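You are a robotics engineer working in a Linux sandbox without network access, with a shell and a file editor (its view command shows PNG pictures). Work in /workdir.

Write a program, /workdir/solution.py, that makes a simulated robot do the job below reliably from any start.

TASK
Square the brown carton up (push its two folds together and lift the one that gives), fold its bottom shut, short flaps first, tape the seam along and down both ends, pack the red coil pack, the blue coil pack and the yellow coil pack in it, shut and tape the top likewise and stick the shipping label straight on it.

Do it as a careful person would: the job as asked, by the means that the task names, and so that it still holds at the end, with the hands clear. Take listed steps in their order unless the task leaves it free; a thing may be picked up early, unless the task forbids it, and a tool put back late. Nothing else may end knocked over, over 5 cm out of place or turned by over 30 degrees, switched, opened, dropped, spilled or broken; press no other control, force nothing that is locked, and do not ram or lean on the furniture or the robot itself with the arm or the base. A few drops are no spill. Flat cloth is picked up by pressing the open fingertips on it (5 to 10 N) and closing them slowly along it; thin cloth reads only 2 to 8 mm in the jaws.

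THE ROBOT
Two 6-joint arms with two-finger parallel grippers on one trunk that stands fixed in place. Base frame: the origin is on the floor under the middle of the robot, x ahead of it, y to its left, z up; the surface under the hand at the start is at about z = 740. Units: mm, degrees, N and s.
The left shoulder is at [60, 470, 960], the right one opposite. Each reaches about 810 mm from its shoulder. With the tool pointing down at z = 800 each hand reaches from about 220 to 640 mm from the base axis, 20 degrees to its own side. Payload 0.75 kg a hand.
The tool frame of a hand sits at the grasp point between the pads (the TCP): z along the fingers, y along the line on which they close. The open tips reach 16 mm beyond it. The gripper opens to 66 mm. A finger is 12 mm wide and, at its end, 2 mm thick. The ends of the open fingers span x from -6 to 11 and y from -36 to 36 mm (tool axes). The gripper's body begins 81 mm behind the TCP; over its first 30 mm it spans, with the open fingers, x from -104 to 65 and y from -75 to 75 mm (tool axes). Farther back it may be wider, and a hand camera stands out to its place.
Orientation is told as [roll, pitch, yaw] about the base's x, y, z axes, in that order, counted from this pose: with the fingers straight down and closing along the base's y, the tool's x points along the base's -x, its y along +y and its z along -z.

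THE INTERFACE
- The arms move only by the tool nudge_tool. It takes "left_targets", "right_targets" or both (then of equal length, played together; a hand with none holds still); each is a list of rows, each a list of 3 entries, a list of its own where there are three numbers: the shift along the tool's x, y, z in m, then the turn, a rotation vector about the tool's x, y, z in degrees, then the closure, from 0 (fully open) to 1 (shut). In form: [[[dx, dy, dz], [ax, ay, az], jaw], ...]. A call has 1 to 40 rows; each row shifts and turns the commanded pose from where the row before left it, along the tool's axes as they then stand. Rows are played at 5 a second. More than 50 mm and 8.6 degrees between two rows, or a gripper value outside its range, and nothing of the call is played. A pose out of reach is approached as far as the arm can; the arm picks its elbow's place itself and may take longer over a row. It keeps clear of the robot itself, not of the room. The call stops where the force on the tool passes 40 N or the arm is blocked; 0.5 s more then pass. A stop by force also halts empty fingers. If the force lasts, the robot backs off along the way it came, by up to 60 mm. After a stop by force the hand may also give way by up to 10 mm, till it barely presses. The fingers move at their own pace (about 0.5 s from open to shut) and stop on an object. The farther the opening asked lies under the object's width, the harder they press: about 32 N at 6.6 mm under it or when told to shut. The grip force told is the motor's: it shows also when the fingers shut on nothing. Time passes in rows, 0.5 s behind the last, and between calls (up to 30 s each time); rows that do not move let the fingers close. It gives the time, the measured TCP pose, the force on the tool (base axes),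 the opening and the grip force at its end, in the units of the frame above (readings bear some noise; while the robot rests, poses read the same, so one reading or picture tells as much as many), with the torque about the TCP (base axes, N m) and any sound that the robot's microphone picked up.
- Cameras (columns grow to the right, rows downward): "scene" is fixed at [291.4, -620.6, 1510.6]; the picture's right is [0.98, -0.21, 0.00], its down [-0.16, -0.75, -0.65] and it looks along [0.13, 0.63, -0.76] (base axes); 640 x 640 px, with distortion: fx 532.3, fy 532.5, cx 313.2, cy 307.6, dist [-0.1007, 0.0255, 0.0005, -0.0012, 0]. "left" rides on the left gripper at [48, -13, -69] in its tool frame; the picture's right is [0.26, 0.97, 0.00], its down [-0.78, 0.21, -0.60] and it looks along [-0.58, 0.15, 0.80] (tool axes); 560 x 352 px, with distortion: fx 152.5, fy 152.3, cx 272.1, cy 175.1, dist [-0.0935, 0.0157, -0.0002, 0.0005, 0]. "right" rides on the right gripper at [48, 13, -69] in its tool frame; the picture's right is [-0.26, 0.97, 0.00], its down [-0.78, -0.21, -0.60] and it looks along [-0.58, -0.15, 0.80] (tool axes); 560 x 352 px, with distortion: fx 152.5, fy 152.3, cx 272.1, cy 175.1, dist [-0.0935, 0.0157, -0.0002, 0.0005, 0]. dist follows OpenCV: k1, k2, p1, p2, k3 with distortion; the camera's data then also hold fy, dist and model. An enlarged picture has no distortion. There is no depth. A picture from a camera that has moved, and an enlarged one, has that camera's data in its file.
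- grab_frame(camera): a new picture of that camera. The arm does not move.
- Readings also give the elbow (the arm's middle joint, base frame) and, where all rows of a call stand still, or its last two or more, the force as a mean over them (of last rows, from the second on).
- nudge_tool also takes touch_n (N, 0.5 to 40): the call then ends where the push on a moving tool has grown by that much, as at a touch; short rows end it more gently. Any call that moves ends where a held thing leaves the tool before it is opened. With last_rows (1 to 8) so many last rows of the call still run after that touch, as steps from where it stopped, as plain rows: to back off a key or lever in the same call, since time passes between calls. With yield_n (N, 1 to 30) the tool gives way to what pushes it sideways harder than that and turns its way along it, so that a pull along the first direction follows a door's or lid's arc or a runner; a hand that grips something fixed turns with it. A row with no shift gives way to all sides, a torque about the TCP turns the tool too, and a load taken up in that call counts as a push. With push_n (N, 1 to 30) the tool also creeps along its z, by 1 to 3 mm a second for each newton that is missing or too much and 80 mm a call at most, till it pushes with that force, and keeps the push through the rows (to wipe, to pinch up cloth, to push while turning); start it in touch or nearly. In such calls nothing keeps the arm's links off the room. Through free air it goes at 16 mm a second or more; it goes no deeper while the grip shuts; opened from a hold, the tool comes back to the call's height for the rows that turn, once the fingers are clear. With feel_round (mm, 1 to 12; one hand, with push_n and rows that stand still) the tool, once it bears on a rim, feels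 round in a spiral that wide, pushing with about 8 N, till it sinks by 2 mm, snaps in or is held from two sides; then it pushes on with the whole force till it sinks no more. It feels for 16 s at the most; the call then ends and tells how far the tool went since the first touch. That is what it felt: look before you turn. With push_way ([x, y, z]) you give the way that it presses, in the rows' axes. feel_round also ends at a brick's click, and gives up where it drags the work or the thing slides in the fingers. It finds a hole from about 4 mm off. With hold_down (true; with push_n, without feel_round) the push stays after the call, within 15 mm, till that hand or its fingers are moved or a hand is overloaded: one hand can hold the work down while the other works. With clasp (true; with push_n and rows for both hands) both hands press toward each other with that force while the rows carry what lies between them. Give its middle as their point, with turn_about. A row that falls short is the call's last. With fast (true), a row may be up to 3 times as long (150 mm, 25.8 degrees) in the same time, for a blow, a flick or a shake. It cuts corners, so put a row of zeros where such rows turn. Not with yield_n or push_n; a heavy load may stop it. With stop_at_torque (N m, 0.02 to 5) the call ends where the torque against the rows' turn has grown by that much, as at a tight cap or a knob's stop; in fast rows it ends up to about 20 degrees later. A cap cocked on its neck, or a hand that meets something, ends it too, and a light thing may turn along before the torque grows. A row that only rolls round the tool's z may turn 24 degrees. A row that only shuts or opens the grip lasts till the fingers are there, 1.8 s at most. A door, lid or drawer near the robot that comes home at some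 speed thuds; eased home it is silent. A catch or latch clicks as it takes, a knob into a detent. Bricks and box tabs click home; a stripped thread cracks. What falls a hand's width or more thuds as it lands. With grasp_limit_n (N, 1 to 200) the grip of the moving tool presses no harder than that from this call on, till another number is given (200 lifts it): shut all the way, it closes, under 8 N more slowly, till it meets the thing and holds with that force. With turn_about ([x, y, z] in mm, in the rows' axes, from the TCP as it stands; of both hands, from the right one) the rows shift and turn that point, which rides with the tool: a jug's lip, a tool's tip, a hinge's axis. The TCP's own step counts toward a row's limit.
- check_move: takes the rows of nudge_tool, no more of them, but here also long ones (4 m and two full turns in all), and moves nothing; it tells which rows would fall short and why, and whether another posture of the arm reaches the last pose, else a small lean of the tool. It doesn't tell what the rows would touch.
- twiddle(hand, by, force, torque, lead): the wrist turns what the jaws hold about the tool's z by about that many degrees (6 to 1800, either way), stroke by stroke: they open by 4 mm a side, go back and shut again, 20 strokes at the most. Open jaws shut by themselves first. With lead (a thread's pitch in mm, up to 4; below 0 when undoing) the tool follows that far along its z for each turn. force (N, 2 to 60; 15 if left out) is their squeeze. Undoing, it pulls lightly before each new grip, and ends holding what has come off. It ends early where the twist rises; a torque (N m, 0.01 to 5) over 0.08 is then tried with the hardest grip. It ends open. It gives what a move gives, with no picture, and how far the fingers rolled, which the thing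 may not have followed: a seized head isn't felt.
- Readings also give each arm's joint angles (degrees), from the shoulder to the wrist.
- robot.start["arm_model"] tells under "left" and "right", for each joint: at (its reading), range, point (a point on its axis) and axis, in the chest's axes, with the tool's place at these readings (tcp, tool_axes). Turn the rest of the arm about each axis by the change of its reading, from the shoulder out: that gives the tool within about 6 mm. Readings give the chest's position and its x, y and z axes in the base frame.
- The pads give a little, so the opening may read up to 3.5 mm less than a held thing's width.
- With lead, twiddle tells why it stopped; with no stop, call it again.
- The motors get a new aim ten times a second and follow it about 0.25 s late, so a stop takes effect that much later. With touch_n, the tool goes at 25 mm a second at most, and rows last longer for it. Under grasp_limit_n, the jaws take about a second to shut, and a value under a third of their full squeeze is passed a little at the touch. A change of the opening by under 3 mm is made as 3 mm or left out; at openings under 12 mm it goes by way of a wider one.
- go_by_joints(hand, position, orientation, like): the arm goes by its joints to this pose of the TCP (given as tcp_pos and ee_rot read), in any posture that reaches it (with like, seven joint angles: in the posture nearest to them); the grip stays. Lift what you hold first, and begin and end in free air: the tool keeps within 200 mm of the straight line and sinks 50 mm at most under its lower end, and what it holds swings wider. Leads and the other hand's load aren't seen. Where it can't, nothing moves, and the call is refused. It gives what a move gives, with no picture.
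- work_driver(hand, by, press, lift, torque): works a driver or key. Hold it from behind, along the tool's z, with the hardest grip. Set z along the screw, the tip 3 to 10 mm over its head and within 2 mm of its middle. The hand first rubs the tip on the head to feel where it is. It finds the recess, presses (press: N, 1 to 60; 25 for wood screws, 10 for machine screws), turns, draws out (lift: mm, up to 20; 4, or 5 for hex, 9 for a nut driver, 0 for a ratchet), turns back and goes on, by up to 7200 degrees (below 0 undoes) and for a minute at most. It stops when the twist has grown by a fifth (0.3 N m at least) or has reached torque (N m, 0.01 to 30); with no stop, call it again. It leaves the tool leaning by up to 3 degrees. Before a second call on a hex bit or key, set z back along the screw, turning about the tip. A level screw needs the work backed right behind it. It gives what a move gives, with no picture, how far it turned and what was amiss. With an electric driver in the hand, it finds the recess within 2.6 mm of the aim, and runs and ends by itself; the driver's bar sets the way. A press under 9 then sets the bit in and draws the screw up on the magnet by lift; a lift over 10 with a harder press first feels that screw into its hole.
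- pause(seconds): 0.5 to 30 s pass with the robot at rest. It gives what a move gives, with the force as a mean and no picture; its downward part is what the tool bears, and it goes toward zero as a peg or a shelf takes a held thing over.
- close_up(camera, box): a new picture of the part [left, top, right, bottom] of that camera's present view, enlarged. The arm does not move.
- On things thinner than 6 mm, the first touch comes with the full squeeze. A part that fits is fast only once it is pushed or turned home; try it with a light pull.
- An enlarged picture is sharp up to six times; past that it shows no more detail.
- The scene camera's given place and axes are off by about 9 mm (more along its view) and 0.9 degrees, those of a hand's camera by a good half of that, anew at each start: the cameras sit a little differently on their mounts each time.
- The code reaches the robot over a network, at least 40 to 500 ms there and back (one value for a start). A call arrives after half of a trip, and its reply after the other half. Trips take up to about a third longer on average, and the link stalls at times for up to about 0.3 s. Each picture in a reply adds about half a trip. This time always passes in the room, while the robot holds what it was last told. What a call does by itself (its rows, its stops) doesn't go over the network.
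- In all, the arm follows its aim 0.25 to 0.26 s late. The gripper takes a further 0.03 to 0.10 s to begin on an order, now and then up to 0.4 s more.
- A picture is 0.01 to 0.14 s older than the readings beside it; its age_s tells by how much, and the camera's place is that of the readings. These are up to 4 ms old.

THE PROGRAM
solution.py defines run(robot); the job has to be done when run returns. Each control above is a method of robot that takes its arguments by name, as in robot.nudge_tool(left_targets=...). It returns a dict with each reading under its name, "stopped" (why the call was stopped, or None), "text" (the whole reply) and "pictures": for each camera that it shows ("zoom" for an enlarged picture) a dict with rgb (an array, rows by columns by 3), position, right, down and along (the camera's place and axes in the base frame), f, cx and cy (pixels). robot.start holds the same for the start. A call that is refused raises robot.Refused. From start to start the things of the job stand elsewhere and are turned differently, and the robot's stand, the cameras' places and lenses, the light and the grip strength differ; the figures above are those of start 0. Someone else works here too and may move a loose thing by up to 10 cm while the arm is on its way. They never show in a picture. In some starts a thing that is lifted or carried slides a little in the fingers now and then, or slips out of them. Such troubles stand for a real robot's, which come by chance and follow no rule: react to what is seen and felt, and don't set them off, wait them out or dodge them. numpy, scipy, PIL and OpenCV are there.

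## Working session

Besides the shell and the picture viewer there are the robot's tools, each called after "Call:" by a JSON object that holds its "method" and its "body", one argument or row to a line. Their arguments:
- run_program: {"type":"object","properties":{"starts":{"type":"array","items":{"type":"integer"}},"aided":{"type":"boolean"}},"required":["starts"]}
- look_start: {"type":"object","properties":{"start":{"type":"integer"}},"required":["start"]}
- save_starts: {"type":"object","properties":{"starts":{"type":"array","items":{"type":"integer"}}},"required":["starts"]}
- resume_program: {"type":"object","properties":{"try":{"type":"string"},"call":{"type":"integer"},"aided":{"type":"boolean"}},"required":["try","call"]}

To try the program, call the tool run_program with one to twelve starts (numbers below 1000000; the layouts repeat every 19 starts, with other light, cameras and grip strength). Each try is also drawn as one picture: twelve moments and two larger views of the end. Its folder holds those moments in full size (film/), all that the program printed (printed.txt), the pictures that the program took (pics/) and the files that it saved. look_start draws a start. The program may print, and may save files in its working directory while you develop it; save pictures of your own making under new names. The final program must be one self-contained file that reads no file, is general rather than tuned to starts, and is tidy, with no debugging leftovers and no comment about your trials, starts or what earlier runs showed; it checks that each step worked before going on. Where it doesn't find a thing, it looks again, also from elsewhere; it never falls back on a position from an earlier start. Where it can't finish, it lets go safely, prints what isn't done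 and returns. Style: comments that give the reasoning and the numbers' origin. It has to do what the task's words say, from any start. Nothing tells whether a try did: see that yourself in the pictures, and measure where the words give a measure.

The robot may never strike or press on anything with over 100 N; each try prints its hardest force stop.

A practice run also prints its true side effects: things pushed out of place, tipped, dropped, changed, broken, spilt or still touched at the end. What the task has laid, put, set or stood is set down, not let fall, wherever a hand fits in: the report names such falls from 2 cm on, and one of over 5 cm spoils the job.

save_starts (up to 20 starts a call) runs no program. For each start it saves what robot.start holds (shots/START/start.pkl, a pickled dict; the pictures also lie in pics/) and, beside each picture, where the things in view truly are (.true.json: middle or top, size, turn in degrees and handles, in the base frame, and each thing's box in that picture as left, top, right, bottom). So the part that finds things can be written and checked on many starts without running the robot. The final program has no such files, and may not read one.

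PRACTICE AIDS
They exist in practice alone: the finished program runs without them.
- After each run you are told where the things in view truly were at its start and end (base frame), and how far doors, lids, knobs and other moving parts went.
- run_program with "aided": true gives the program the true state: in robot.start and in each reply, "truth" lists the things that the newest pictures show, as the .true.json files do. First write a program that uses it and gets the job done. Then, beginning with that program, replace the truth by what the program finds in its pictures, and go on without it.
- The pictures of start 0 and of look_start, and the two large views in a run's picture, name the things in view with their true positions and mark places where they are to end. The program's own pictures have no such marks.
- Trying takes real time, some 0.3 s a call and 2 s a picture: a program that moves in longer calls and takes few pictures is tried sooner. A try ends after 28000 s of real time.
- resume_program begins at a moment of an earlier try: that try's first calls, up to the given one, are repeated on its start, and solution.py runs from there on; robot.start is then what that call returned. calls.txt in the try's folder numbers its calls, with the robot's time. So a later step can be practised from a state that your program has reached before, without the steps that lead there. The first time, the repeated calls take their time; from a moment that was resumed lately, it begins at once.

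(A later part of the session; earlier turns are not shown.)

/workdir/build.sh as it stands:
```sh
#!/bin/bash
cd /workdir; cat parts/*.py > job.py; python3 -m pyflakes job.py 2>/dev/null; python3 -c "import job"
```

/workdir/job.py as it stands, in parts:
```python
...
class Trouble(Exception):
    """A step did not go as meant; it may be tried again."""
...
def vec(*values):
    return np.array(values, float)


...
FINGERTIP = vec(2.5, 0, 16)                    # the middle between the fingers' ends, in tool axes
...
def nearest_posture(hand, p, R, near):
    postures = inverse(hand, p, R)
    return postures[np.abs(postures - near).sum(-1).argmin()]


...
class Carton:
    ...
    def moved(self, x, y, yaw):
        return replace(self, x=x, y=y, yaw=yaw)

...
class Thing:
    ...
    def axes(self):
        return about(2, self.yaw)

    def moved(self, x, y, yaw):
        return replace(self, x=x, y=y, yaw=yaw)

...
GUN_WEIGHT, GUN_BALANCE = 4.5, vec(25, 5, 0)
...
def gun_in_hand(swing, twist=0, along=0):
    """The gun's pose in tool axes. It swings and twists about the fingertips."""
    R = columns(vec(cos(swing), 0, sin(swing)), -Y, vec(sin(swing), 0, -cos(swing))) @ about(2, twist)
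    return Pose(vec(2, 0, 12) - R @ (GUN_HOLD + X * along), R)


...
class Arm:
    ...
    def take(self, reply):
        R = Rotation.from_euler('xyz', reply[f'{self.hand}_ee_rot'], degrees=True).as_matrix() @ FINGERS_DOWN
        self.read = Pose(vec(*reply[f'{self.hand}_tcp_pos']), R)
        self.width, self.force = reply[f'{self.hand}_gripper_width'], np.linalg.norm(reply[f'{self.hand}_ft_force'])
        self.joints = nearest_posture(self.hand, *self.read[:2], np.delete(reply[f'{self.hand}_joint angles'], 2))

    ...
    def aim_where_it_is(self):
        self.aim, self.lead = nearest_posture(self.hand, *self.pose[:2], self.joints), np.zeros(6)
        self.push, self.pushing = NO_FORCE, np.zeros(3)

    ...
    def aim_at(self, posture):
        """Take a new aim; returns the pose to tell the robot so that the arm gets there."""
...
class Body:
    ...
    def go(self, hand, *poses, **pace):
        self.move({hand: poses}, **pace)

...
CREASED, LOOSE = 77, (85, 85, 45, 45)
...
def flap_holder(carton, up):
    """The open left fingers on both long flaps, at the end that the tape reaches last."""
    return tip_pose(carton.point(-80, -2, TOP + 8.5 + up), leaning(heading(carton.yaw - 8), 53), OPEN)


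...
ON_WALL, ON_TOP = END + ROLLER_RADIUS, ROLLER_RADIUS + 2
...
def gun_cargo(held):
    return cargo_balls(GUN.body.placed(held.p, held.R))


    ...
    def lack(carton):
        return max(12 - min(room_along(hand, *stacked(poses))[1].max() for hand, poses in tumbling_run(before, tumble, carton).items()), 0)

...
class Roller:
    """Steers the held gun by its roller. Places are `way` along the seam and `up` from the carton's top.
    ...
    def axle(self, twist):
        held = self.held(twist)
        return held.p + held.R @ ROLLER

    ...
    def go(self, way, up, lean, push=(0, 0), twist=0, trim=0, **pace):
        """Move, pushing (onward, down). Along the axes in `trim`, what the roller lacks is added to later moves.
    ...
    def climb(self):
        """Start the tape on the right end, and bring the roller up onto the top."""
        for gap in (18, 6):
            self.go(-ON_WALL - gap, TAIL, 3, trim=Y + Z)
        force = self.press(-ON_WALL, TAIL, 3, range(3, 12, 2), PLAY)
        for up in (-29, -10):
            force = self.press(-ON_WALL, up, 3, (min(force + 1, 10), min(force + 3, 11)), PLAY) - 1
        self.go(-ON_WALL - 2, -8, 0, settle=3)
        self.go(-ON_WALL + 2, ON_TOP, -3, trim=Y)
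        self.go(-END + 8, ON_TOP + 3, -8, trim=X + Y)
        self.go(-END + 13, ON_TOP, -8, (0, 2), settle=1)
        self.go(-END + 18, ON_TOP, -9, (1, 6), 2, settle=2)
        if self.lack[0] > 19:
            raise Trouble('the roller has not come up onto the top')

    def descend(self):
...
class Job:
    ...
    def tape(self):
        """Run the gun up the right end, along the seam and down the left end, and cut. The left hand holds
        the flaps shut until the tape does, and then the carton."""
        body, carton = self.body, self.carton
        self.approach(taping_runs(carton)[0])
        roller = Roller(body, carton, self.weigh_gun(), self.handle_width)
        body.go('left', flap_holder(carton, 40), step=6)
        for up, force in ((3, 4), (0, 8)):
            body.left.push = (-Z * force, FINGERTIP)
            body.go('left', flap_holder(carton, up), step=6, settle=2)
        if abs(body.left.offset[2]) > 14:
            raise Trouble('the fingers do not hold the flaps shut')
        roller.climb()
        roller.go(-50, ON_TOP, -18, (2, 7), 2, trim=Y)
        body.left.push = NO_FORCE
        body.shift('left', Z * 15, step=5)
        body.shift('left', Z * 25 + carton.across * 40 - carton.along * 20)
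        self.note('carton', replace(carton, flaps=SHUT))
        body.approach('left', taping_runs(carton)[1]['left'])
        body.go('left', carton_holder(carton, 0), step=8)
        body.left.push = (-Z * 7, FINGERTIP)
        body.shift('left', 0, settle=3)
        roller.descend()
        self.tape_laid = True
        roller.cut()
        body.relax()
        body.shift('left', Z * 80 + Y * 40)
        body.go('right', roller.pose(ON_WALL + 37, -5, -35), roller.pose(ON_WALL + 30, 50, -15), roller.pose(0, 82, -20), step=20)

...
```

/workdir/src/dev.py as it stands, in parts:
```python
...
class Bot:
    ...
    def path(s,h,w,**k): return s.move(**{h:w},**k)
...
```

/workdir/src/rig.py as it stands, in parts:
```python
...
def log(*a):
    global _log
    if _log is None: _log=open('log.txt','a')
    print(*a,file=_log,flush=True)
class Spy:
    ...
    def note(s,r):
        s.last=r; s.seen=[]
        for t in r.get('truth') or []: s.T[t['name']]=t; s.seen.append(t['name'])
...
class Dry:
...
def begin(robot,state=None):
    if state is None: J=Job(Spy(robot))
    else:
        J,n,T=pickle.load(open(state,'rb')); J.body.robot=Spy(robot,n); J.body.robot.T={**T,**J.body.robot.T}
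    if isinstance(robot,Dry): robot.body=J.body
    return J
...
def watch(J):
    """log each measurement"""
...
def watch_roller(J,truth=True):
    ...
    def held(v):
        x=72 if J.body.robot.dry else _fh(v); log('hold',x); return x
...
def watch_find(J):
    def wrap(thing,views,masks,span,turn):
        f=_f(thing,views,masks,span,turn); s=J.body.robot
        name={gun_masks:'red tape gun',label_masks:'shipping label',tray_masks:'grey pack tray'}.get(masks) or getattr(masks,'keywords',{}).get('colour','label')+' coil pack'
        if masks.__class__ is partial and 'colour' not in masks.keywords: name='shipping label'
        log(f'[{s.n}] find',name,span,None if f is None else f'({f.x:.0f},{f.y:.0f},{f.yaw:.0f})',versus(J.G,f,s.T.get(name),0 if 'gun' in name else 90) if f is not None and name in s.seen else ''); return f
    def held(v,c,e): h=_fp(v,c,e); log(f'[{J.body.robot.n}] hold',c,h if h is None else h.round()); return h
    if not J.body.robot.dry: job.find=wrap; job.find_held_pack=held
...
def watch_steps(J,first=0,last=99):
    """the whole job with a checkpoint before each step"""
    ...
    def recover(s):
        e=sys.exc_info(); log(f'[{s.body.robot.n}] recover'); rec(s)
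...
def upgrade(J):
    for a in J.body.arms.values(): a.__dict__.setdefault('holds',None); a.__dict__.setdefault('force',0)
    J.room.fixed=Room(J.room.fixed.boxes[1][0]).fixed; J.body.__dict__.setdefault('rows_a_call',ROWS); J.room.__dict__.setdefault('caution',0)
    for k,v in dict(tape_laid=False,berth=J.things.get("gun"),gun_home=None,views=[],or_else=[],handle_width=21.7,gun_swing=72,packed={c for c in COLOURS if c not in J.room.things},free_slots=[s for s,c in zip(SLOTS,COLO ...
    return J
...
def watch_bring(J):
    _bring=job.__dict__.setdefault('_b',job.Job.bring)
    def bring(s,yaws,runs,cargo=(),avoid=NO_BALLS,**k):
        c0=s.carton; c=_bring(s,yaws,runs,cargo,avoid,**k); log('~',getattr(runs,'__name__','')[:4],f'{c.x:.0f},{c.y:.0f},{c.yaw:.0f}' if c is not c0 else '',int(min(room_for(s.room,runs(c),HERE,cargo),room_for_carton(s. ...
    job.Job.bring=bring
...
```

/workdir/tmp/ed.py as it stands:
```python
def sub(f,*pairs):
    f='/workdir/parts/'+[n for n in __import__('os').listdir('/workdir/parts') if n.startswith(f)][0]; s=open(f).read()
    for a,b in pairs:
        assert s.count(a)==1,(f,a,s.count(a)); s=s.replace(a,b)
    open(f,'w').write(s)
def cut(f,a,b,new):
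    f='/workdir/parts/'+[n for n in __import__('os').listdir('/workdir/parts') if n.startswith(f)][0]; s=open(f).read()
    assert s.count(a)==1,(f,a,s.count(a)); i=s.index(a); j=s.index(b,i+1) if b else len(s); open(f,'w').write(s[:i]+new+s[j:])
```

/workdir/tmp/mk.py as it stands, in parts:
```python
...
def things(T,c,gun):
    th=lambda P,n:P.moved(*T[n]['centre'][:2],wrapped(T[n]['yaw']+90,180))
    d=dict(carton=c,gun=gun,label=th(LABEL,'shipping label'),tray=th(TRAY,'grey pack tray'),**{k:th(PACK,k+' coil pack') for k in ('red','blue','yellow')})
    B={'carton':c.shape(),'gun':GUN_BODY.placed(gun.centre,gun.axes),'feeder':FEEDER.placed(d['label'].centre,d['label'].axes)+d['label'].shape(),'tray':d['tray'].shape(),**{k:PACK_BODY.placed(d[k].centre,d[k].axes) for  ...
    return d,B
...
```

Call:
{"method": "resume_program", "body": {
  "try": "128_start8026",
  "call": 290,
  "aided": true
}}

```text
start 8026: the program crashed; ended at 782 s after 68 calls; force stops 0; side effects: none; picture: runs/130_start8026/film.png
truly, at the start (base frame, mm): red coil pack middle [438.0, 366.0, 766.0], turned -88.0 degrees; brown carton inside top [393.0, -47.0, 819.0], turned -108.0 degrees; blue coil pack middle [439.0, 278.0, 766.0], turned -90.0 degrees; yellow coil pack middle [439.0, 190.0, 766.0], turned -87.0 degrees; shipping label middle [621.0, -232.0, 815.0], turned -60.0 degrees; brown carton back bottom flap middle [305.0, -176.0, 751.0], turned to 0.0 degrees (shut 90.0, open 0.0); brown carton front bottom flap middle [351.0, -33.0, 742.0], turned to 0.0 degrees (shut 90.0, open 0.0); brown carton back wall middle [390.0, -203.0, 751.0], turned to 178.0 degrees (shut 90.0, open 0.0); brown carton left bottom flap middle [366.0, -1.0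, 749.0], turned to 0.0 degrees (shut 90.0, open 0.0); brown carton left wall middle [446.0, -27.0, 749.0], turned to 2.0 degrees (shut 90.0, open 0.0); grey pack tray middle [439.0, 278.0, 747.0], turned -89.0 degrees; brown carton back top flap middle [474.0, -231.0, 751.0], turned to 0.0 degrees (shut 90.0, open 0.0); brown carton front top flap middle [520.0, -88.0, 742.0], turned to 0.0 degrees (shut 90.0, open 0.0); brown carton left top flap middle [527.0, -53.0, 749.0], turned to 0.0 degrees (shut 90.0, open 0.0); label feeder middle [643.0, -219.0, 777.0], turned -60.0 degrees; blue work shirt middle [626.0, 388.0, 784.0], its own corners (two of the hem, then the upper outer ends) [[533.0, 380.0, 743.0], [636.0, 405.0, 742.0], [545.0, 264.0, 752.0], [558.0, 447.0, 741.0]], the middle of its top edge [734.0, 356.0, 745.0], 12% lying open
truly, at the end (base frame, mm): brown carton middle [260.0, -203.0, 866.0], turned -39.0 degrees; red coil pack middle [438.0, 366.0, 766.0], turned -88.0 degrees; brown carton inside top [309.0, -144.0, 911.0], turned -39.0 degrees; blue coil pack middle [439.0, 278.0, 766.0], turned -90.0 degrees; yellow coil pack middle [439.0, 190.0, 766.0], turned -87.0 degrees; shipping label middle [621.0, -232.0, 815.0], turned -60.0 degrees; brown carton back bottom flap middle [332.0, -112.0, 917.0], turned to 90.3 degrees (shut 90.0, open 0.0); brown carton back wall middle [356.0, -83.0, 866.0], turned to 89.3 degrees (shut 90.0, open 0.0); brown carton left bottom flap middle [252.0, -96.0, 913.0], turned to 90.0 degrees (shut 90.0, open 0.0); red tape gun middle [347.0, -503.0, 769.0], turned -51.0 degrees; brown carton right bottom flap middle [365.0, -190.0, 913.0], turned to 90.0 degrees (shut 90.0, open 0.0); brown carton front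 bottom flap middle [284.0, -174.0, 917.0], turned to 90.1 degrees (shut 90.0, open 0.0); brown carton left wall middle [222.0, -72.0, 866.0], turned to 90.7 degrees (shut 90.0, open 0.0); brown carton right wall middle [395.0, -214.0, 866.0], turned to 90.7 degrees (shut 90.0, open 0.0); brown carton back top flap middle [356.0, -83.0, 778.0], turned to 0.1 degrees (shut 90.0, open 0.0); brown carton left top flap middle [222.0, -72.0, 782.0], turned to 0.3 degrees (shut 90.0, open 0.0)
truly, parts that move: brown carton back bottom flap turns from 90 (shut) to 0 (open) degrees: 0 at the start, 0 to 90.3 on the way, 90.3 at the end; brown carton front bottom flap turns from 90 (shut) to 0 (open) degrees: 0 at the start, -1.2 to 90.3 on the way, 90.1 at the end; brown carton back wall turns from 90 (shut) to 0 (open) degrees: 178 at the start, 45 to 178 on the way, 89.3 at the end; brown carton left bottom flap turns from 90 (shut) to 0 (open) degrees: 0 at the start, 0 to 127.4 on the way, 90 at the end; brown carton left wall turns from 90 (shut) to 0 (open) degrees: 2 at the start, 2 to 135 on the way, 90.7 at the end; brown carton back top flap turns from 90 (shut) to 0 (open) degrees: 0 at the start, -0.8 to 1.9 on the way, 0.1 at the end; brown carton front top flap turns from 90 (shut) to 0 (open) degrees: 0 at the start, -0.8 to 2.1 on the way, 0.2 at the end; brown carton left top flap turns from 90 (shut) to 0 (open) degrees: 0 at the start, 0 to 0.4 on the way, 0.3 at the end
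Traceback (most recent call last):
  File "solution.py", line 39, in run
    try: rest()
         ~~~~^^
  File "solution.py", line 38, in rest
    self.put_gun(); self.measure()
    ~~~~~~~~~~~~^^
  File "/workdir/job.py", line 2172, in put_gun
    self.release_gun(gun)
    ~~~~~~~~~~~~~~~~^^^^^
  File "/workdir/job.py", line 1902, in release_gun
    found = self.locate('gun', gun, 130, 40, [self.body.look('right')])
  File "/workdir/job.py", line 1787, in locate
    thing, looks = find(near, views, masks, span, turn) if views else None, []
                   ~~~~^^^^^^^^^^^^^^^^^^^^^^^^^^^^^^^^
  File "/workdir/src/rig.py", line 136, in wrap
    log(f'[{s.n}] find',name,span,None if f is None else f'({f.x:.0f},{f.y:.0f},{f.yaw:.0f})',versus(J.G,f,s.T.get(name),0 if 'gun' in name else 90) if f is not None and name in s.seen else ''); return f
                                                                                                     ^^^
AttributeError: 'Job' object has no attribute 'G'
```

```bash
cd /workdir && cut -c1-330 runs/130_start8026/log.txt | grep -v "^left_\|^right_\|^chest\|^time"; ls runs/130_start8026/pics | head -8
```

```text
left vs nominal [ 1. -4.  1.]
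{'brown carton left bottom flap': ([316.0, -153.0, 916.0], None), 'brown carton front bottom flap': ([347.0, -229.0, 927.0], None), 'brown carton back bottom flap': ([397.0, -170.0, 927.0], None), 'red tape gun': ([446.0, -269.0, 1063.0], -39.0), 'brown carton right bottom flap': ([428.0, -247.0, 931.0], None), 'brown carton': (
{'name': 'red tape gun', 'centre': [446.0, -269.0, 1063.0], 'size': [307.0, 125.0, 58.0], 'yaw': -39.0, 'tilt': 91, 'foot_top_z': [898.0, 1228.0], 'handles': [[399.0, -231.0, 1136.0]]}
right joints allow a turn about the tool's z of: [180.0, -160.0]
heard: rip
swing 33.023465448064066
right vs nominal [-11.   3. -11.]
holder [ 3. -2. 10.] [261.0, -204.0, 866.0]
[304] 25 16 F(2, 7) lack[13. -2. 10.] w29.9 [0. 0. 0.] [260.0, -204.0, 866.0] ['rip', 'rip']
[306] 70 16 F(2, 7) lack[-13.  -7.   7.] w31.7 [0. 0. 0.] [260.0, -203.0, 866.0] ['rip', 'rip']
[308] 82 16 F(2, 7) lack[-6. -3.  7.] w31.3 [0. 0. 0.] [260.0, -203.0, 866.0] ['rip']
[310] 88 16 F(2, 7) lack[-1. -1.  7.] w31.0 [0. 0. 0.] [260.0, -203.0, 866.0] []
[312] 92 16 F(2, 7) lack[1. 1. 7.] w31.0 [0. 0. 0.] [260.0, -203.0, 866.0] []
[314] 96 16 F(2, 7) lack[1. 1. 6.] w30.6 [0. 0. 0.] [260.0, -203.0, 866.0] []
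[316] 100 16 F(2, 7) lack[0. 0. 6.] w30.6 [0. 0. 0.] [260.0, -203.0, 866.0] []
[318] 104 16 F(2, 7) lack[ 1. -0.  6.] w30.6 [0. 0. 0.] [260.0, -203.0, 866.0] ['rip']
[320] 107 16 F(2, 7) lack[ 1. -0.  6.] w30.2 [0. 0. 0.] [260.0, -203.0, 866.0] []
[322] 100 18 F(0, 0) lack[ 2. -2. -3.] w22.0 [0. 0. 0.] [260.0, -203.0, 866.0] []
[324] 126 16 F(0, 0) lack[ 3. -3. -3.] w22.0 [0. 0. 0.] [260.0, -203.0, 866.0] []
[326] 134 -6 F(0, 0) lack[-7. -5.  5.] w23.0 [0. 0. 0.] [260.0, -203.0, 866.0] ['rip']
[328] 128 -6 F(0, 0) lack[ 16.   2. -21.] w22.0 [0. 0. 0.] [260.0, -203.0, 866.0] []
[330] 128 -6 F(-3, 0) lack[ 4. -5.  6.] w23.0 [0. 0. 0.] [260.0, -203.0, 866.0] ['rip']
[332] 128 -28 F(-5, 0) lack[ 19.  -1. -11.] w23.0 [0. 0. 0.] [260.0, -203.0, 866.0] []
[334] 128 -43 F(-5, 0) lack[ 19.  -1. -14.] w24.8 [0. 0. 0.] [260.0, -203.0, 866.0] ['rip']
[336] 128 -43 F(-2.0999999999999996, 0) lack[ 18.  -5. -16.] w27.7 [0. 0. 0.] [260.0, -203.0, 866.0] []
[338] 128 -43 F(-2.0999999999999996, 0) lack[ 21.  -7. -16.] w29.2 [0. 0. 0.] [260.0, -203.0, 866.0] []
[340] 128 -43 F(-2.0999999999999996, 0) lack[ 24.  -8. -18.] w31.0 [0. 0. 0.] [261.0, -202.0, 866.0] []
[342] 128 -43 F(-2.0999999999999996, 0) lack[ 26. -11. -18.] w33.1 [0. 0. 0.] [261.0, -202.0, 866.0] []
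[344] 128 -43 F(-2.0999999999999996, 0) lack[ 27. -13. -20.] w35.6 [0. 0. 0.] [261.0, -202.0, 866.0] []
[346] 128 -43 F(-2.0999999999999996, 0) lack[ 35. -10. -16.] w39.2 [0. 0. 0.] [262.0, -201.0, 866.0] []
[348] 165 -33 F(0, 0) lack[ 5. -3.  9.] w38.2 [0. 0. 0.] [260.0, -203.0, 866.0] []
[348] tape [71.] [ -8. -17. -16.] 25,16:rr![13 -2 10] 70,16:rr![-13  -7   7] 82,16:r 104,16:r 134,-6:r 128,-6:![ 16   2 -21] 128,-6F-3:r 128,-28F-5:![ 19  -1 -11] 128,-43F-5:r![ 19  -1 -14] 128,-43F-2.0999999999999996:![ 18  -5 -16] 128,-43F-2.0999999999999996:![ 21  -7 -16] 128,-43F-2.0999999999999996:![ 24  -8 -18] 128,-43F-2.
[350] heard [' snap']
[355] force [ 8. 34.] ['put_gun2171', 'go1077']
336_scene.json
336_scene.png
337_right.json
337_right.png
338_left.json
338_left.png
339_right.json
339_right.png
```

```bash
cd /workdir && head -c 900 runs/130_start8026/log.txt | tail -c 620; grep "^right_\|^left_ft" runs/130_start8026/log.txt; python3 tmp/pics.py 130_start8026 336:200,120,640,460 337 338; grep -n "def find_held_gun" -A24 parts/40_seeing.py; grep -n "def gun_in_hand" -B12 -A10 parts/30_shapes.py
```

```text
own carton right bottom flap': ([428.0, -247.0, 931.0], None), 'brown carton': ([327.0, -262.0, 877.0], -40.0)}
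{'name': 'red tape gun', 'centre': [446.0, -269.0, 1063.0], 'size': [307.0, 125.0, 58.0], 'yaw': -39.0, 'tilt': 91, 'foot_top_z': [898.0, 1228.0], 'handles': [[399.0, -231.0, 1136.0]]}
time: 677.7
left_tcp_pos: [329.4, -148.9, 934.4]
left_ee_rot: [-2.2, -50.9, -43.3]
left_ft_force: [-1.7, -1.1, 24.7]
left_torque: [0.16, -0.24, 0.16]
left_gripper_width: 65.9
left_finger_force: 0.1
left_joint angles: [72.3, 41.7, 0.0, 64.5, -39.8, 32.3, 54.1]
left_elbow: [133.9, 237.1, 1143.9]
right_tcp_pos: [399.1, -224.left_ft_force: [-1.7, -1.1, 24.7]
right_tcp_pos: [399.1, -224.3, 1138.8]
right_ee_rot: [-17.2, -20.1, 55.8]
right_ft_force: [19.0, 3.2, 7.3]
right_torque: [-1.31, -0.85, -0.2]
right_gripper_width: 30.6
right_finger_force: 20.8
right_joint angles: [41.6, -3.0, 0.0, 82.3, -12.2, 77.4, -10.9]
right_elbow: [92.7, -441.1, 1263.0]
279:def find_held_gun(view):
280-    """The gun's swing in the right hand, as that hand's camera shows; None if it shows no gun. The fit also
281-    shifts the gun along its handle, but that mostly takes up the camera's own error and is not kept."""
282-    def form_for(values):
283-        return GUN.form.placed(*gun_in_hand(*values)[:2]).placed(*view.tool[:2])
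284-
285-    def overlap(values):
286-        covered = form_for(values).miss(view.origin, rays) < 0
287-        return (covered & red[rows, cols]).sum() / (covered | red[rows, cols]).sum()
288-
289-    # The hub is dull in the shade, so here all counts as red that is redder than board and tape.
290-    red = view.lit & (view.hues @ vec(1, 0.8) > 0.11)
291-    rows, cols = np.multiply(np.nonzero(view.lit[::4, ::4]), 4)
292-    rays = view.sights(np.c_[cols, rows].astype(float)) @ view.axes.T
293-    swing = max(range(24, 92, 3), key=lambda swing: overlap([swing]))
294-    guess = max(itertools.product(range(swing - 6, swing + 7, 2), [0], range(-16, 17, 8)), key=overlap)
295-    if overlap(guess) < 0.5:
296-        return None
297-    outline = view.outline(red, view.lit & ~red, form_for(guess), 12)
298-    return fit_outlines(lambda values: [form_for(values)], guess, (4, 3, 5), [[outline]], 8).values[0]
299-
300-
301-def find_held_pack(view, colour, expected):
302-    """How the hand holds a pack, in the terms of PACK_HOLD, as its camera shows; None if it shows no such pack."""
303-    def form_for(values):
111-GUN_ROLL = disc(36.5, 9.5, 1, 55, 50)
112-ROLLER, ROLLER_RADIUS = vec(137.6, -46, 0), 14
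113-GUN_WEIGHT, GUN_BALANCE = 4.5, vec(25, 5, 0)
114-GUN = Thing(GUN_HANDLE + GUN_HUB,
115-            GUN_HANDLE + GUN_ROLL + block(115, -30, 0, (75, 62, 56)) + block(20, -15, -27, (130, 70, 4)), TABLE + 29)
116-
117-# The gun is taken 76 mm behind its middle. Its weight swings it down between the pads; it is let swing
118-# to 70 degrees, where it lies nearly in line with the hand and the jaws bear the roller's push best.
119-GUN_HOLD, GUN_SWING = vec(-76, -18, -4), 70
120-GUN_NOSE = vec(226, 0, -25)                    # the nose's lower edge, from the hold
121-
122-
123:def gun_in_hand(swing, twist=0, along=0):
124-    """The gun's pose in tool axes. It swings and twists about the fingertips."""
125-    R = columns(vec(cos(swing), 0, sin(swing)), -Y, vec(sin(swing), 0, -cos(swing))) @ about(2, twist)
126-    return Pose(vec(2, 0, 12) - R @ (GUN_HOLD + X * along), R)
127-
128-
129-# Packs, tray and label have their x along a pack's or the label's length. The label overhangs its feeder by 30.
130-COLOURS = ('red', 'blue', 'yellow')
131-PACK_SIZE, STICKER_SIZE, PACK_WEIGHT = (104, 54, 44), (88, 46, 0.6), 1.5
132-PACK = Thing(block(0, 0, 22, STICKER_SIZE), block(0, 0, 0, PACK_SIZE), TABLE + 26)
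133-PACK_ON_TABLE = replace(PACK, z=TABLE + PACK_SIZE[2] / 2)
```

View /workdir/tmp/z.png

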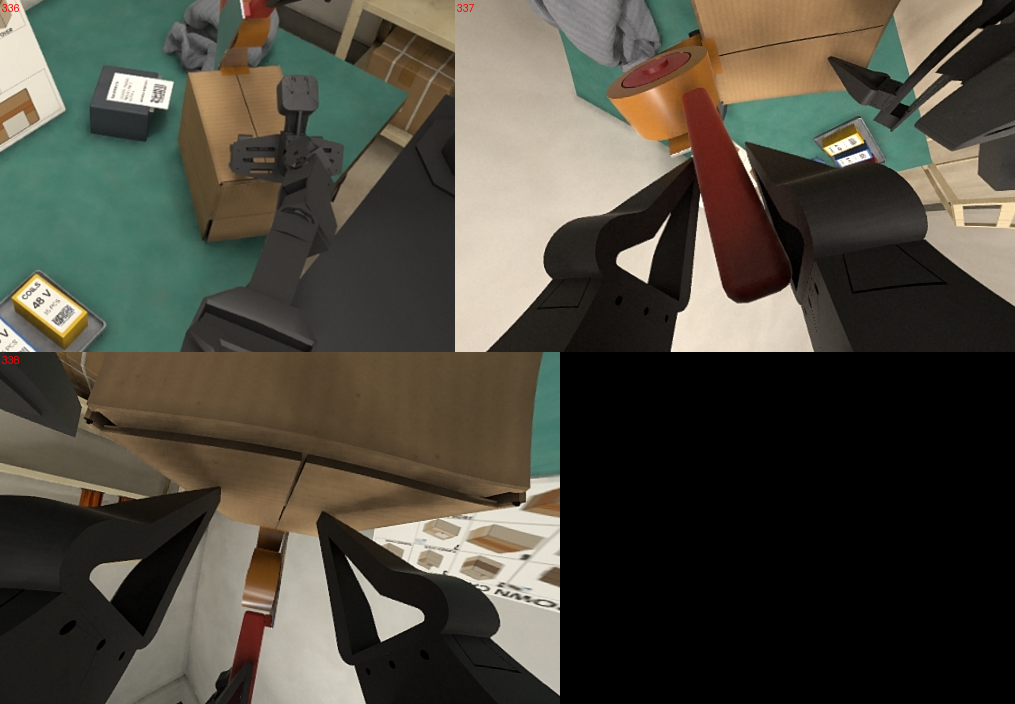

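```bash
cd /workdir; grep -h '\] tape \[' runs/1[12][0-9]_start*/log.txt runs/12[34]_start*/log.txt | sort -u | wc -l; for r in 117 123 124; do for f in runs/${r}_start*/log.txt; do grep -h '\] tape \[' $f | sed "s/^/${f:5:13} /" | sed 's/ tape//; s/ 25,16.*//; s/-128,//g; s/\.0*\([] ]\)/\1/g; s/  */ /g' | cut -c1-200; done; done
```

```text
137
117_start5019 [339] [69 6] [ 3 -1 -4] -146,-43:![ 6 -3 -11] -43F5:r -10F8:r -101,16:r -96,16:r -50,16:r![11 -1 0]
117_start5019 [720] [68 -0] [ 1 -2 -5] -146,-43:![ 2 -4 -16] -43F5:r -29F6:r -10F6:r -96,16:r -50,16:r
117_start5020 [315] [70 2] [ 2 -2 -8] -146,-43:![ 2 -6 -11] -43F5:r -29F6:![-10 1 2] -29F8:![-12 0 -2] -10F8:r![-16 1 1] -101,16:r -96,16:r -50,16:r![10 -1 1]
117_start5020 [748] [67 1] [ 2 -3 -5] -146,-43:![ 7 -6 -15] -43F3:r -29F4:![-9 2 2] -10F6:r -96,16:r -50,16:r
117_start5021 [254] [69 0] [ 3 -1 -5] -146,-43:![ 3 -3 -13] -43F5:r -29F6:![-9 0 2] -10F8:r -101,16:r -96,16:r -50,16:r
117_start5021 [669] [70 -4] [-1 -2 -2] -146,-43:![ 3 -6 -11] -43F5:r -29F6:r -10F6:r -96,16:r![-12 3 1] -50,16:rr![-11 1 2]
117_start5022 [286] [71 -1] [ 2 -2 -4] -146,-43:![ 3 -5 -11] -43F3:r -29F6:r -10F6:r![-12 0 1] -96,16:r -50,16:r![9 0 3]
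117_start5022 [758] [72 -1] [-0 -1 -5] -146,-43:![ 6 -6 -14] -43F3:r -29F4:r -10F4:r -96,16:r![-10 3 4] -50,16:rr
117_start5026 [264] [69 11] [ -1 -3 -15] -146,-43:![ 2 -5 -13] -29F11:![-9 0 1] -10F10:r![-11 1 -1] -130,-8:r -101,16:r![10 -1 -9] -96,16:![23 4 -3] -50,16:r![48 13 8]
117_start5026 [371] [74 2] [ 1 0 -6] -146,-43:![ 2 -1 -9] -43F3:r -29F4:r -10F4:r -96,16:r -50,16:rr
117_start5026 [463] [71 -2] [ 2 -0 -6] -146,-43:![ 1 -4 -9] -43F3:r -29F4:r -10F4:r -96,16:r -50,16:rr
117_start5026 [968] [71 -2] [-1 1 -1] -43F3:r -29F4:r -10F4:r -96,16:r![-11 3 3] -50,16:rr
117_start5026 [1057] [70 1] [1 1 1] -43F3:r -29F4:r -10F4:r -101,16:r -50,16:rr
117_start5027 [257] [72 -5] [-1 -2 -4] -146,-43:![ 3 -5 -11] -43F3:r -29F4:r -10F4:r -101,16:r -96,16:r![-10 -2 3] -50,16:rr
117_start5027 [645] [73 -9] [-3 -0 1] -43F3:![-11 1 -2] -43F5:r![-11 -2 -1] -10F8:r -96,16:r![-12 5 6] -50,16:rr![-13 4 7]
117_start5027 [737] [71 -1] [ 0 0 -1] -43F3:r -29F4:r -10F4:r -101,16:r -96,16:r -50,16:rr
117_start5028 [277] [70 -4] [ 1 -1 -5] -146,-43:![ 3 -2 -12] -43F9:![-9 -1 1] -43F11:![-10 -1 0] -29F10:![-14 0 0] -29F11:![-15 0 0] -10F10:r![-17 -1 0] -96,16:r![-10 0 -2] -50,16:r![12 -1 0]
117_start5029 [313] [69 -1] [-3 -1 -6] -146,-43:![ 4 -2 -12] -43F3:r -29F4:r -96,16:r -50,16:r![11 -2 0]
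117_start5029 [718] [70 -2] [ 2 -1 -5] -146,-43:![ 6 -2 -14] -43F3:r -29F6:r -10F6:r -96,16:r -50,16:rr![-9 0 3]
117_start5030 [361] [71 0] [-0 -1 -3] -146,-43:![ 0 -2 -13] -43F3:r -10F6:r![-10 -1 0] -96,16:r -50,16:rr
117_start5030 [745] [73 -5] [-3 -1 -1] -146,-43:![ 1 -5 -10] -43F3:r -29F4:r -10F4:r -96,16:r![-11 1 2] -50,16:rr
117_start5032 [294] [71 2] [ 0 -0 -6] -146,-43:![ 3 -4 -13] -43F3:r -29F4:r -10F4:r -96,16:r -50,16:r
117_start5032 [655] [69 4] [ 0 -2 -1] -146,-43:![ 5 -5 -11] -43F3:r -29F4:r -10F4:r -101,16:r -96,16:r -50,16:rr
117_start5033 [297] [71 -3] [-5 -2 -5] -146,-43:![ 3 -2 -10] -43F3:r -29F4:r -10F4:r -96,16:r -50,16:r
117_start5035 [289] [71 -2] [ 2 -2 -3] -43F3:r -29F4:r -10F6:r -96,16:r![-10 3 3] -50,16:rr
117_start5035 [663] [ 71 -16] [-2 0 -0] -43F3:r -10F6:r -96,16:![-16 5 7] -50,16:rrr![-17 5 9]
123_start6005 [276] [68 -0] [ 2 -1 -9] -146,-43:![ 2 -4 -13] -43F3:r -29F4:r -10F4:![-10 0 1] -10F6:![-11 0 -1] -101,16:r -96,16:r -50,16:r
123_start6005 [696] [69 -3] [ 0 -1 -2] -146,-43:![ 3 -5 -14] -43F3:r -29F4:r -10F4:r -96,16:r -50,16:rr
123_start6006 [310] [69 -2] [ 4 -2 -8] -146,-43:![ 4 -4 -13] -43F3:![-10 0 -2] -43F5:r -29F6:![-9 0 2] -29F8:![-12 0 0] -10F8:r![-16 -1 0] -101,16:r -96,16:r -50,16:r
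123_start6006 [692] [70 -7] [-1 -1 -3] -43F5:r -29F6:r -10F6:r -96,16:r![-12 2 4] -50,16:rr
123_start6008 [278] [70 3] [ 4 -0 -5] -146,-43:![ 4 -2 -11] -43F3:r -29F4:r -10F4:![-9 -1 0] -10F6:r![-11 0 -2] -101,16:r -96,16:r -50,16:r![ 9 -2 1]
123_start6010 [283] [71 -2] [ 3 -2 -2] -43F3:r -29F4:r -10F4:![-10 -1 -1] -10F6:![-12 -1 5] -96,16:r -50,16:rr
123_start6010 [658] [72 -6] [ 0 -0 -7] -146,-43:![ 4 -4 -12] -43F3:r -29F4:r -10F4:r -96,16:r![-9 2 5] -50,16:rr
123_start6011 [304] [ 68 -14] [-2 -2 -7] -146,-43:![ 2 -5 -12] -43F3:r -29F4:![-10 3 1] -29F6:![-13 -1 -1] -10F6:r![-17 -2 1] -96,16:sr![-16 5 14] -50,16:rr![-12 -1 13]
123_start6011 [705] [71 -7] [-2 -2 -5] -146,-43:![ 5 -7 -10] -43F5:r -29F6:r -10F6:r -96,16:r![-11 3 7] -50,16:rrr![-13 1 7]
123_start6012 [314] [69 0] [ 2 -2 -5] -146,-43:![ 2 -4 -12] -43F3:r -29F4:r -10F4:r -101,16:r -96,16:r -50,16:r![11 -3 -2]
123_start6012 [689] [70 -4] [-1 -2 -1] -146,-43:![ 0 -8 -16] -43F3:r -29F4:r -10F4:r -101,16:r -96,16:r -50,16:rr
123_start6013 [294] [68 1] [ 2 -1 -8] -146,-43:![ 2 -5 -11] -43F3:r -29F4:r -101,16:r -96,16:r -50,16:r![11 -2 0]
123_start6013 [845] [69 3] [ 1 -1 -3] -146,-43:![ 3 -6 -14] -43F3:r -29F4:r -10F4:r -101,16:r -96,16:r -50,16:r
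123_start6015 [258] [69 3] [ 4 -1 -3] -146,-43:![ 1 -5 -12] -43F3:r -29F4:r -101,16:r -96,16:r -50,16:r![12 -3 -1]
123_start6015 [643] [71 -1] [-0 -0 -3] -146,-43:![ 4 -4 -12] -43F3:r -29F4:r -10F4:r -96,16:r -50,16:r
123_start6016 [273] [71 -2] [ 2 -1 -6] -146,-43:![ 2 -4 -14] -43F3:r -29F4:r -10F4:r -96,16:r -50,16:rr
123_start6016 [657] [69 -8] [-1 -0 -4] -146,-43:![ 3 -6 -15] -43F3:r -29F4:r -10F4:r -96,16:r![-9 3 2] -50,16:rr![-11 1 3]
123_start6019 [324] [69 4] [ 2 -2 -6] -146,-43:![ 0 -4 -12] -43F5:r -29F8:![-10 0 0] -10F8:r![-16 0 -3] -101,16:r -96,16:r -50,16:r![11 -4 0]
123_start6019 [694] [70 -2] [-1 -5 -5] -43F3:r -29F4:r -10F4:r -101,16:r -96,16:r -50,16:rr![-9 0 1]
123_start6021 [294] [69 -2] [ 2 -0 -6] -146,-43:![ 1 -3 -10] -43F3:r -29F4:r -10F4:r -96,16:r -50,16:rr
123_start6021 [679] [71 -2] [-1 1 1] -43F3:r -29F4:r -10F4:r -96,16:r -50,16:rr
123_start6022 [277] [72 4] [ 4 -4 -4] -146,-43:![ 4 -6 -10] -43F3:r -29F4:r -101,16:r -96,16:r -50,16:r![12 0 -1]
123_start6022 [644] [64 6] [ 2 -6 -1] -146,-43:![ 4 -12 -10] -43F3:r -29F4:r -10F4:r -101,16:r -96,16:r -50,16:rr
124_start7011 [273] [69] [ 1 -1 -6] -146,-43:![ 1 -4 -13] -43F3:r -29F4:r -10F6:r![-9 -1 -1] -130,-8:r -96,16:r -50,16:rr
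124_start7011 [654] [72] [ 1 1 -3] -43F3:r -29F4:r -10F4:r -96,16:r -50,16:rr
124_start7014 [294] [70] [ 2 -4 -7] -146,-43:![ 3 -5 -11] -43F5:r -29F6:r -96,16:r -50,16:r![10 0 2]
124_start7014 [749] [70] [ 2 -4 -5] -146,-43:![ 5 -6 -13] -43F5:r -29F6:r -10F6:r -96,16:r -50,16:r
124_start7015 [277] [71] [ 2 -0 -4] -43F3:r -10F6:r -101,16:r -96,16:r -50,16:r![11 -3 -1]
124_start7015 [714] [72] [-1 1 -4] -43F3:r -29F4:r -10F4:r -101,16:r -96,16:r -50,16:rr
124_start7016 [302] [69] [ 1 -3 -5] -146,-43:![ 3 -6 -12] -43F3:r -29F4:r -10F4:r -96,16:r![-10 0 0] -50,16:r
124_start7016 [689] [70] [ 0 -1 -2] -43F5:r -29F6:r -10F6:r -96,16:r![-10 2 1] -50,16:rr
124_start7018 [307] [72] [ 0 0 -6] -146,-43:![-1 -3 -9] -43F3:r -29F4:r -10F6:![-10 -1 -1] -101,16:r -96,16:r -50,16:r
124_start7018 [683] [71] [ 1 -1 -1] -43F3:r -29F4:r -10F4:r -96,16:r -50,16:rr
124_start7020 [294] [68] [ 1 -1 -6] -146,-43:![ 1 -3 -11] -43F5:r -29F6:r -10F6:![-12 0 0] -10F8:![-12 -1 0] -101,16:r -96,16:r -50,16:r
124_start7020 [708] [68] [-0 1 -3] -146,-43:![ 3 -4 -16] -43F5:r -29F6:r -10F6:r -96,16:r -50,16:rr
124_start7021 [261] [71] [ 3 -1 -9] -43F3:r -29F4:r -10F4:![-11 0 0] -10F6:r![-12 0 -1] -96,16:r -50,16:r
124_start7021 [676] [72] [-1 -1 -1] -43F3:r -29F4:r -10F4:r -101,16:r -96,16:r -50,16:rr
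124_start7022 [261] [73] [ 1 0 -2] -146,-43:![ 2 -2 -12] -29F10:![-14 -1 2] -29F11:![-14 -1 1] -10F10:r![-17 0 0] -130,-8:r -101,16:r -96,16:r -50,16:r
124_start7022 [626] [70] [ 1 0 -11] -146,-43:![ 4 -3 -20] -43F3:r -29F4:r -10F4:r -96,16:r -50,16:rr![-9 -2 4]
124_start7024 [311] [68] [ 2 -1 -8] -146,-43:![ 0 -4 -13] -43F3:r -29F4:r -101,16:r -96,16:r -50,16:r![12 -1 0]
124_start7024 [707] [68] [ 0 1 -2] -146,-43:![ 5 -3 -10] -43F3:r -29F4:r -10F4:r -96,16:r -50,16:r
124_start7025 [364] [70] [-0 1 -7] -146,-43:![ 1 -5 -13] -43F3:![-9 2 -2] -43F5:![-9 -2 0] -43F7:![-13 1 4] -43F9:![-16 0 -2] -43F11:![-12 -1 2] -29F10:![-15 -1 0] -29F11:![-16 1 0] -10F10:r![-18 0 -1
124_start7025 [752] [69] [-1 -1 -3] -146,-43:![ 1 -4 -15] -43F5:r -29F6:r -10F6:r -130,-8:r -101,16:r -96,16:r -50,16:r
124_start7027 [298] [69] [ 2 -1 -9] -146,-43:![ 3 -1 -13] -43F3:r -29F4:r -10F6:r -101,16:r -96,16:r -50,16:r![11 0 0]
124_start7027 [676] [71] [-1 -1 -5] -146,-43:![ 5 -6 -13] -43F3:r -29F4:r -10F4:r -96,16:r![-9 1 1] -50,16:rr![-10 0 2]
124_start7028 [292] [71] [ 4 -2 -2] -146,-43:![ 3 -2 -9] -43F3:r -29F4:r -101,16:r -96,16:r -50,16:r![ 9 -2 2]
124_start7028 [685] [71] [ 1 -1 1] -43F3:r -29F4:r -10F4:r -101,16:r -96,16:r -50,16:r
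```

```bash
cd /workdir && cat > tmp/e5.py <<'EOF'
import sys; sys.path.insert(0,'/workdir/tmp')
from ed import *
sub('75',
('''        """Start the tape on the right end, and bring the roller up onto the top."""
''','''        """Start the tape on the right end, and lay it on the top far enough to hold the flaps."""
'''),
('''        if self.lack[0] > 19:
            raise Trouble('the roller has not come up onto the top')
''','''        self.check_on_top()
        self.go(-50, ON_TOP, -18, (2, 7), 2, trim=Y)
        self.check_on_top()

    def check_on_top(self):
        """A roller that has caught on the edge lags and pries the jaws open. It is drawn back first,
        or it would shove the carton away as soon as the left hand lets go."""
        if self.lack[0] > 19 or self.arm.width > self.width + 5.5:
            self.go(-ON_WALL - 10, ON_TOP, -3)
            raise Trouble('the roller has not come up onto the top')
'''))
sub('80',('''        roller.go(-50, ON_TOP, -18, (2, 7), 2, trim=Y)
''',''))
EOF
python3 tmp/e5.py && ./build.sh
cat > solution.py <<'EOF'
import sys; sys.path.insert(0,'/workdir/src')
from rig import *
def run(robot):
    J=begin(robot,'/workdir/runs/129_start8026/state_s7.pkl'); upgrade(J); watch(J); watch_find(J); watch_bring(J); s=J.body.robot; s.n=290; body=J.body
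    for a in body.arms.values(): a.take(robot.start); a.aim_where_it_is()
    c=replace(J.carton,flaps=LOOSE); d=body.left.pose.p-flap_holder(c,0).p
    c=J.note('carton',c.moved(c.x+d[0],c.y+d[1],c.yaw))
    del J.room.things['gun']; body.right.holds='gun'; body.right.opening=0.; held=gun_in_hand(71); body.right.load,body.right.cargo=(GUN_WEIGHT, held.p + held.R @ GUN_BALANCE), gun_cargo(held)
    R=Roller(body,c,71,22.0); R.bias=vec(1,-3,-9)
    for a,pose,push in ((body.left,flap_holder(c,0),(-Z*8,FINGERTIP)),(body.right,R.pose(-50,ON_TOP,-18,2),(R.axes@vec(2,0,-7),R.axle(0)))):
        a.aim=nearest_posture(a.hand,*pose[:2],a.joints); a.push=push; a.pushing=push[0]; a.command=a.aim_at(a.aim)
    watch_roller(J,False)
    R.go(-50,ON_TOP,-18,(2,7),2)
    try: R.check_on_top()
    except Trouble as e: log('caught',e); J.recover()
    watch_steps(J,6,6)
EOF
```

```text
(no output)
```

Call:
{"method": "resume_program", "body": {
  "try": "128_start8026",
  "call": 290
}}

```text
start 8026: the program ran to its end; ended at 930 s after 115 calls; force stops 0; side effects: none; picture: runs/131_start8026/film.png
truly, at the start (base frame, mm): red coil pack middle [438.0, 366.0, 766.0], turned -88.0 degrees; brown carton inside top [393.0, -47.0, 819.0], turned -108.0 degrees; blue coil pack middle [439.0, 278.0, 766.0], turned -90.0 degrees; yellow coil pack middle [439.0, 190.0, 766.0], turned -87.0 degrees; shipping label middle [621.0, -232.0, 815.0], turned -60.0 degrees; brown carton back bottom flap middle [305.0, -176.0, 751.0], turned to 0.0 degrees (shut 90.0, open 0.0); brown carton front bottom flap middle [351.0, -33.0, 742.0], turned to 0.0 degrees (shut 90.0, open 0.0); brown carton back wall middle [390.0, -203.0, 751.0], turned to 178.0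 degrees (shut 90.0, open 0.0); brown carton left bottom flap middle [366.0, -1.0, 749.0], turned to 0.0 degrees (shut 90.0, open 0.0); brown carton left wall middle [446.0, -27.0, 749.0], turned to 2.0 degrees (shut 90.0, open 0.0); grey pack tray middle [439.0, 278.0, 747.0], turned -89.0 degrees; brown carton back top flap middle [474.0, -231.0, 751.0], turned to 0.0 degrees (shut 90.0, open 0.0); brown carton front top flap middle [520.0, -88.0, 742.0], turned to 0.0 degrees (shut 90.0, open 0.0); brown carton left top flap middle [527.0, -53.0, 749.0], turned to 0.0 degrees (shut 90.0, open 0.0); label feeder middle [643.0, -219.0, 777.0], turned -60.0 degrees; blue work shirt middle [626.0, 388.0, 784.0], its own corners (two of the hem, then the upper outer ends) [[533.0, 380.0, 743.0], [636.0, 405.0, 742.0], [545.0, 264.0, 752.0], [558.0, 447.0, 741.0]], the middle of its top edge [734.0, 356.0, 745.0], 12% lying open
truly, at the end (base frame, mm): brown carton middle [337.0, -271.0, 866.0], turned -40.0 degrees; red coil pack middle [438.0, 366.0, 766.0], turned -88.0 degrees; brown carton inside top [386.0, -213.0, 911.0], turned -40.0 degrees; blue coil pack middle [439.0, 278.0, 766.0], turned -90.0 degrees; yellow coil pack middle [439.0, 190.0, 766.0], turned -87.0 degrees; shipping label middle [621.0, -232.0, 815.0], turned -60.0 degrees; brown carton right bottom flap middle [443.0, -260.0, 913.0], turned to 90.0 degrees (shut 90.0, open 0.0); brown carton left wall middle [301.0, -141.0, 866.0], turned to 89.8 degrees (shut 90.0, open 0.0); brown carton left bottom flap middle [330.0, -165.0, 913.0], turned to 90.0 degrees (shut 90.0, open 0.0); brown carton right wall middle [472.0, -284.0, 866.0], turned to 89.8 degrees (shut 90.0, open 0.0); brown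 carton front bottom flap middle [361.0, -242.0, 917.0], turned to 90.2 degrees (shut 90.0, open 0.0); brown carton back bottom flap middle [411.0, -183.0, 917.0], turned to 90.3 degrees (shut 90.0, open 0.0); brown carton left top flap middle [301.0, -141.0, 782.0], turned to 0.3 degrees (shut 90.0, open 0.0); brown carton right top flap middle [472.0, -284.0, 782.0], turned to -0.0 degrees (shut 90.0, open 0.0); brown carton back wall middle [436.0, -154.0, 866.0], turned to 90.2 degrees (shut 90.0, open 0.0); grey work shirt middle [638.0, -521.0, 786.0], its own corners (two of the hem, then the upper outer ends) [[733.0, -563.0, 742.0], [704.0, -545.0, 741.0], [735.0, -482.0, 770.0], [733.0, -494.0, 744.0]], the middle of its top edge [580.0, -499.0, 820.0], 12% lying open
truly, parts that move: brown carton back bottom flap turns from 90 (shut) to 0 (open) degrees: 0 at the start, 0 to 90.3 on the way, 90.3 at the end; brown carton front bottom flap turns from 90 (shut) to 0 (open) degrees: 0 at the start, 0 to 90.4 on the way, 90.2 at the end; brown carton back wall turns from 90 (shut) to 0 (open) degrees: 178 at the start, 90.1 to 178 on the way, 90.2 at the end; brown carton left bottom flap turns from 90 (shut) to 0 (open) degrees: 0 at the start, 0 to 90.1 on the way, 90 at the end; brown carton left wall turns from 90 (shut) to 0 (open) degrees: 2 at the start, 2 to 89.9 on the way, 89.8 at the end; brown carton back top flap turns from 90 (shut) to 0 (open) degrees: 0 at the start, 0 to 0.8 on the way, -0 at the end; brown carton front top flap turns from 90 (shut) to 0 (open) degrees: 0 at the start, -0.1 to 0.7 on the way, 0.7 at the end; brown carton left top flap turns from 90 (shut) to 0 (open) degrees: 0 at the start, 0 to 0.3 on the way, 0.3 at the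 end
```

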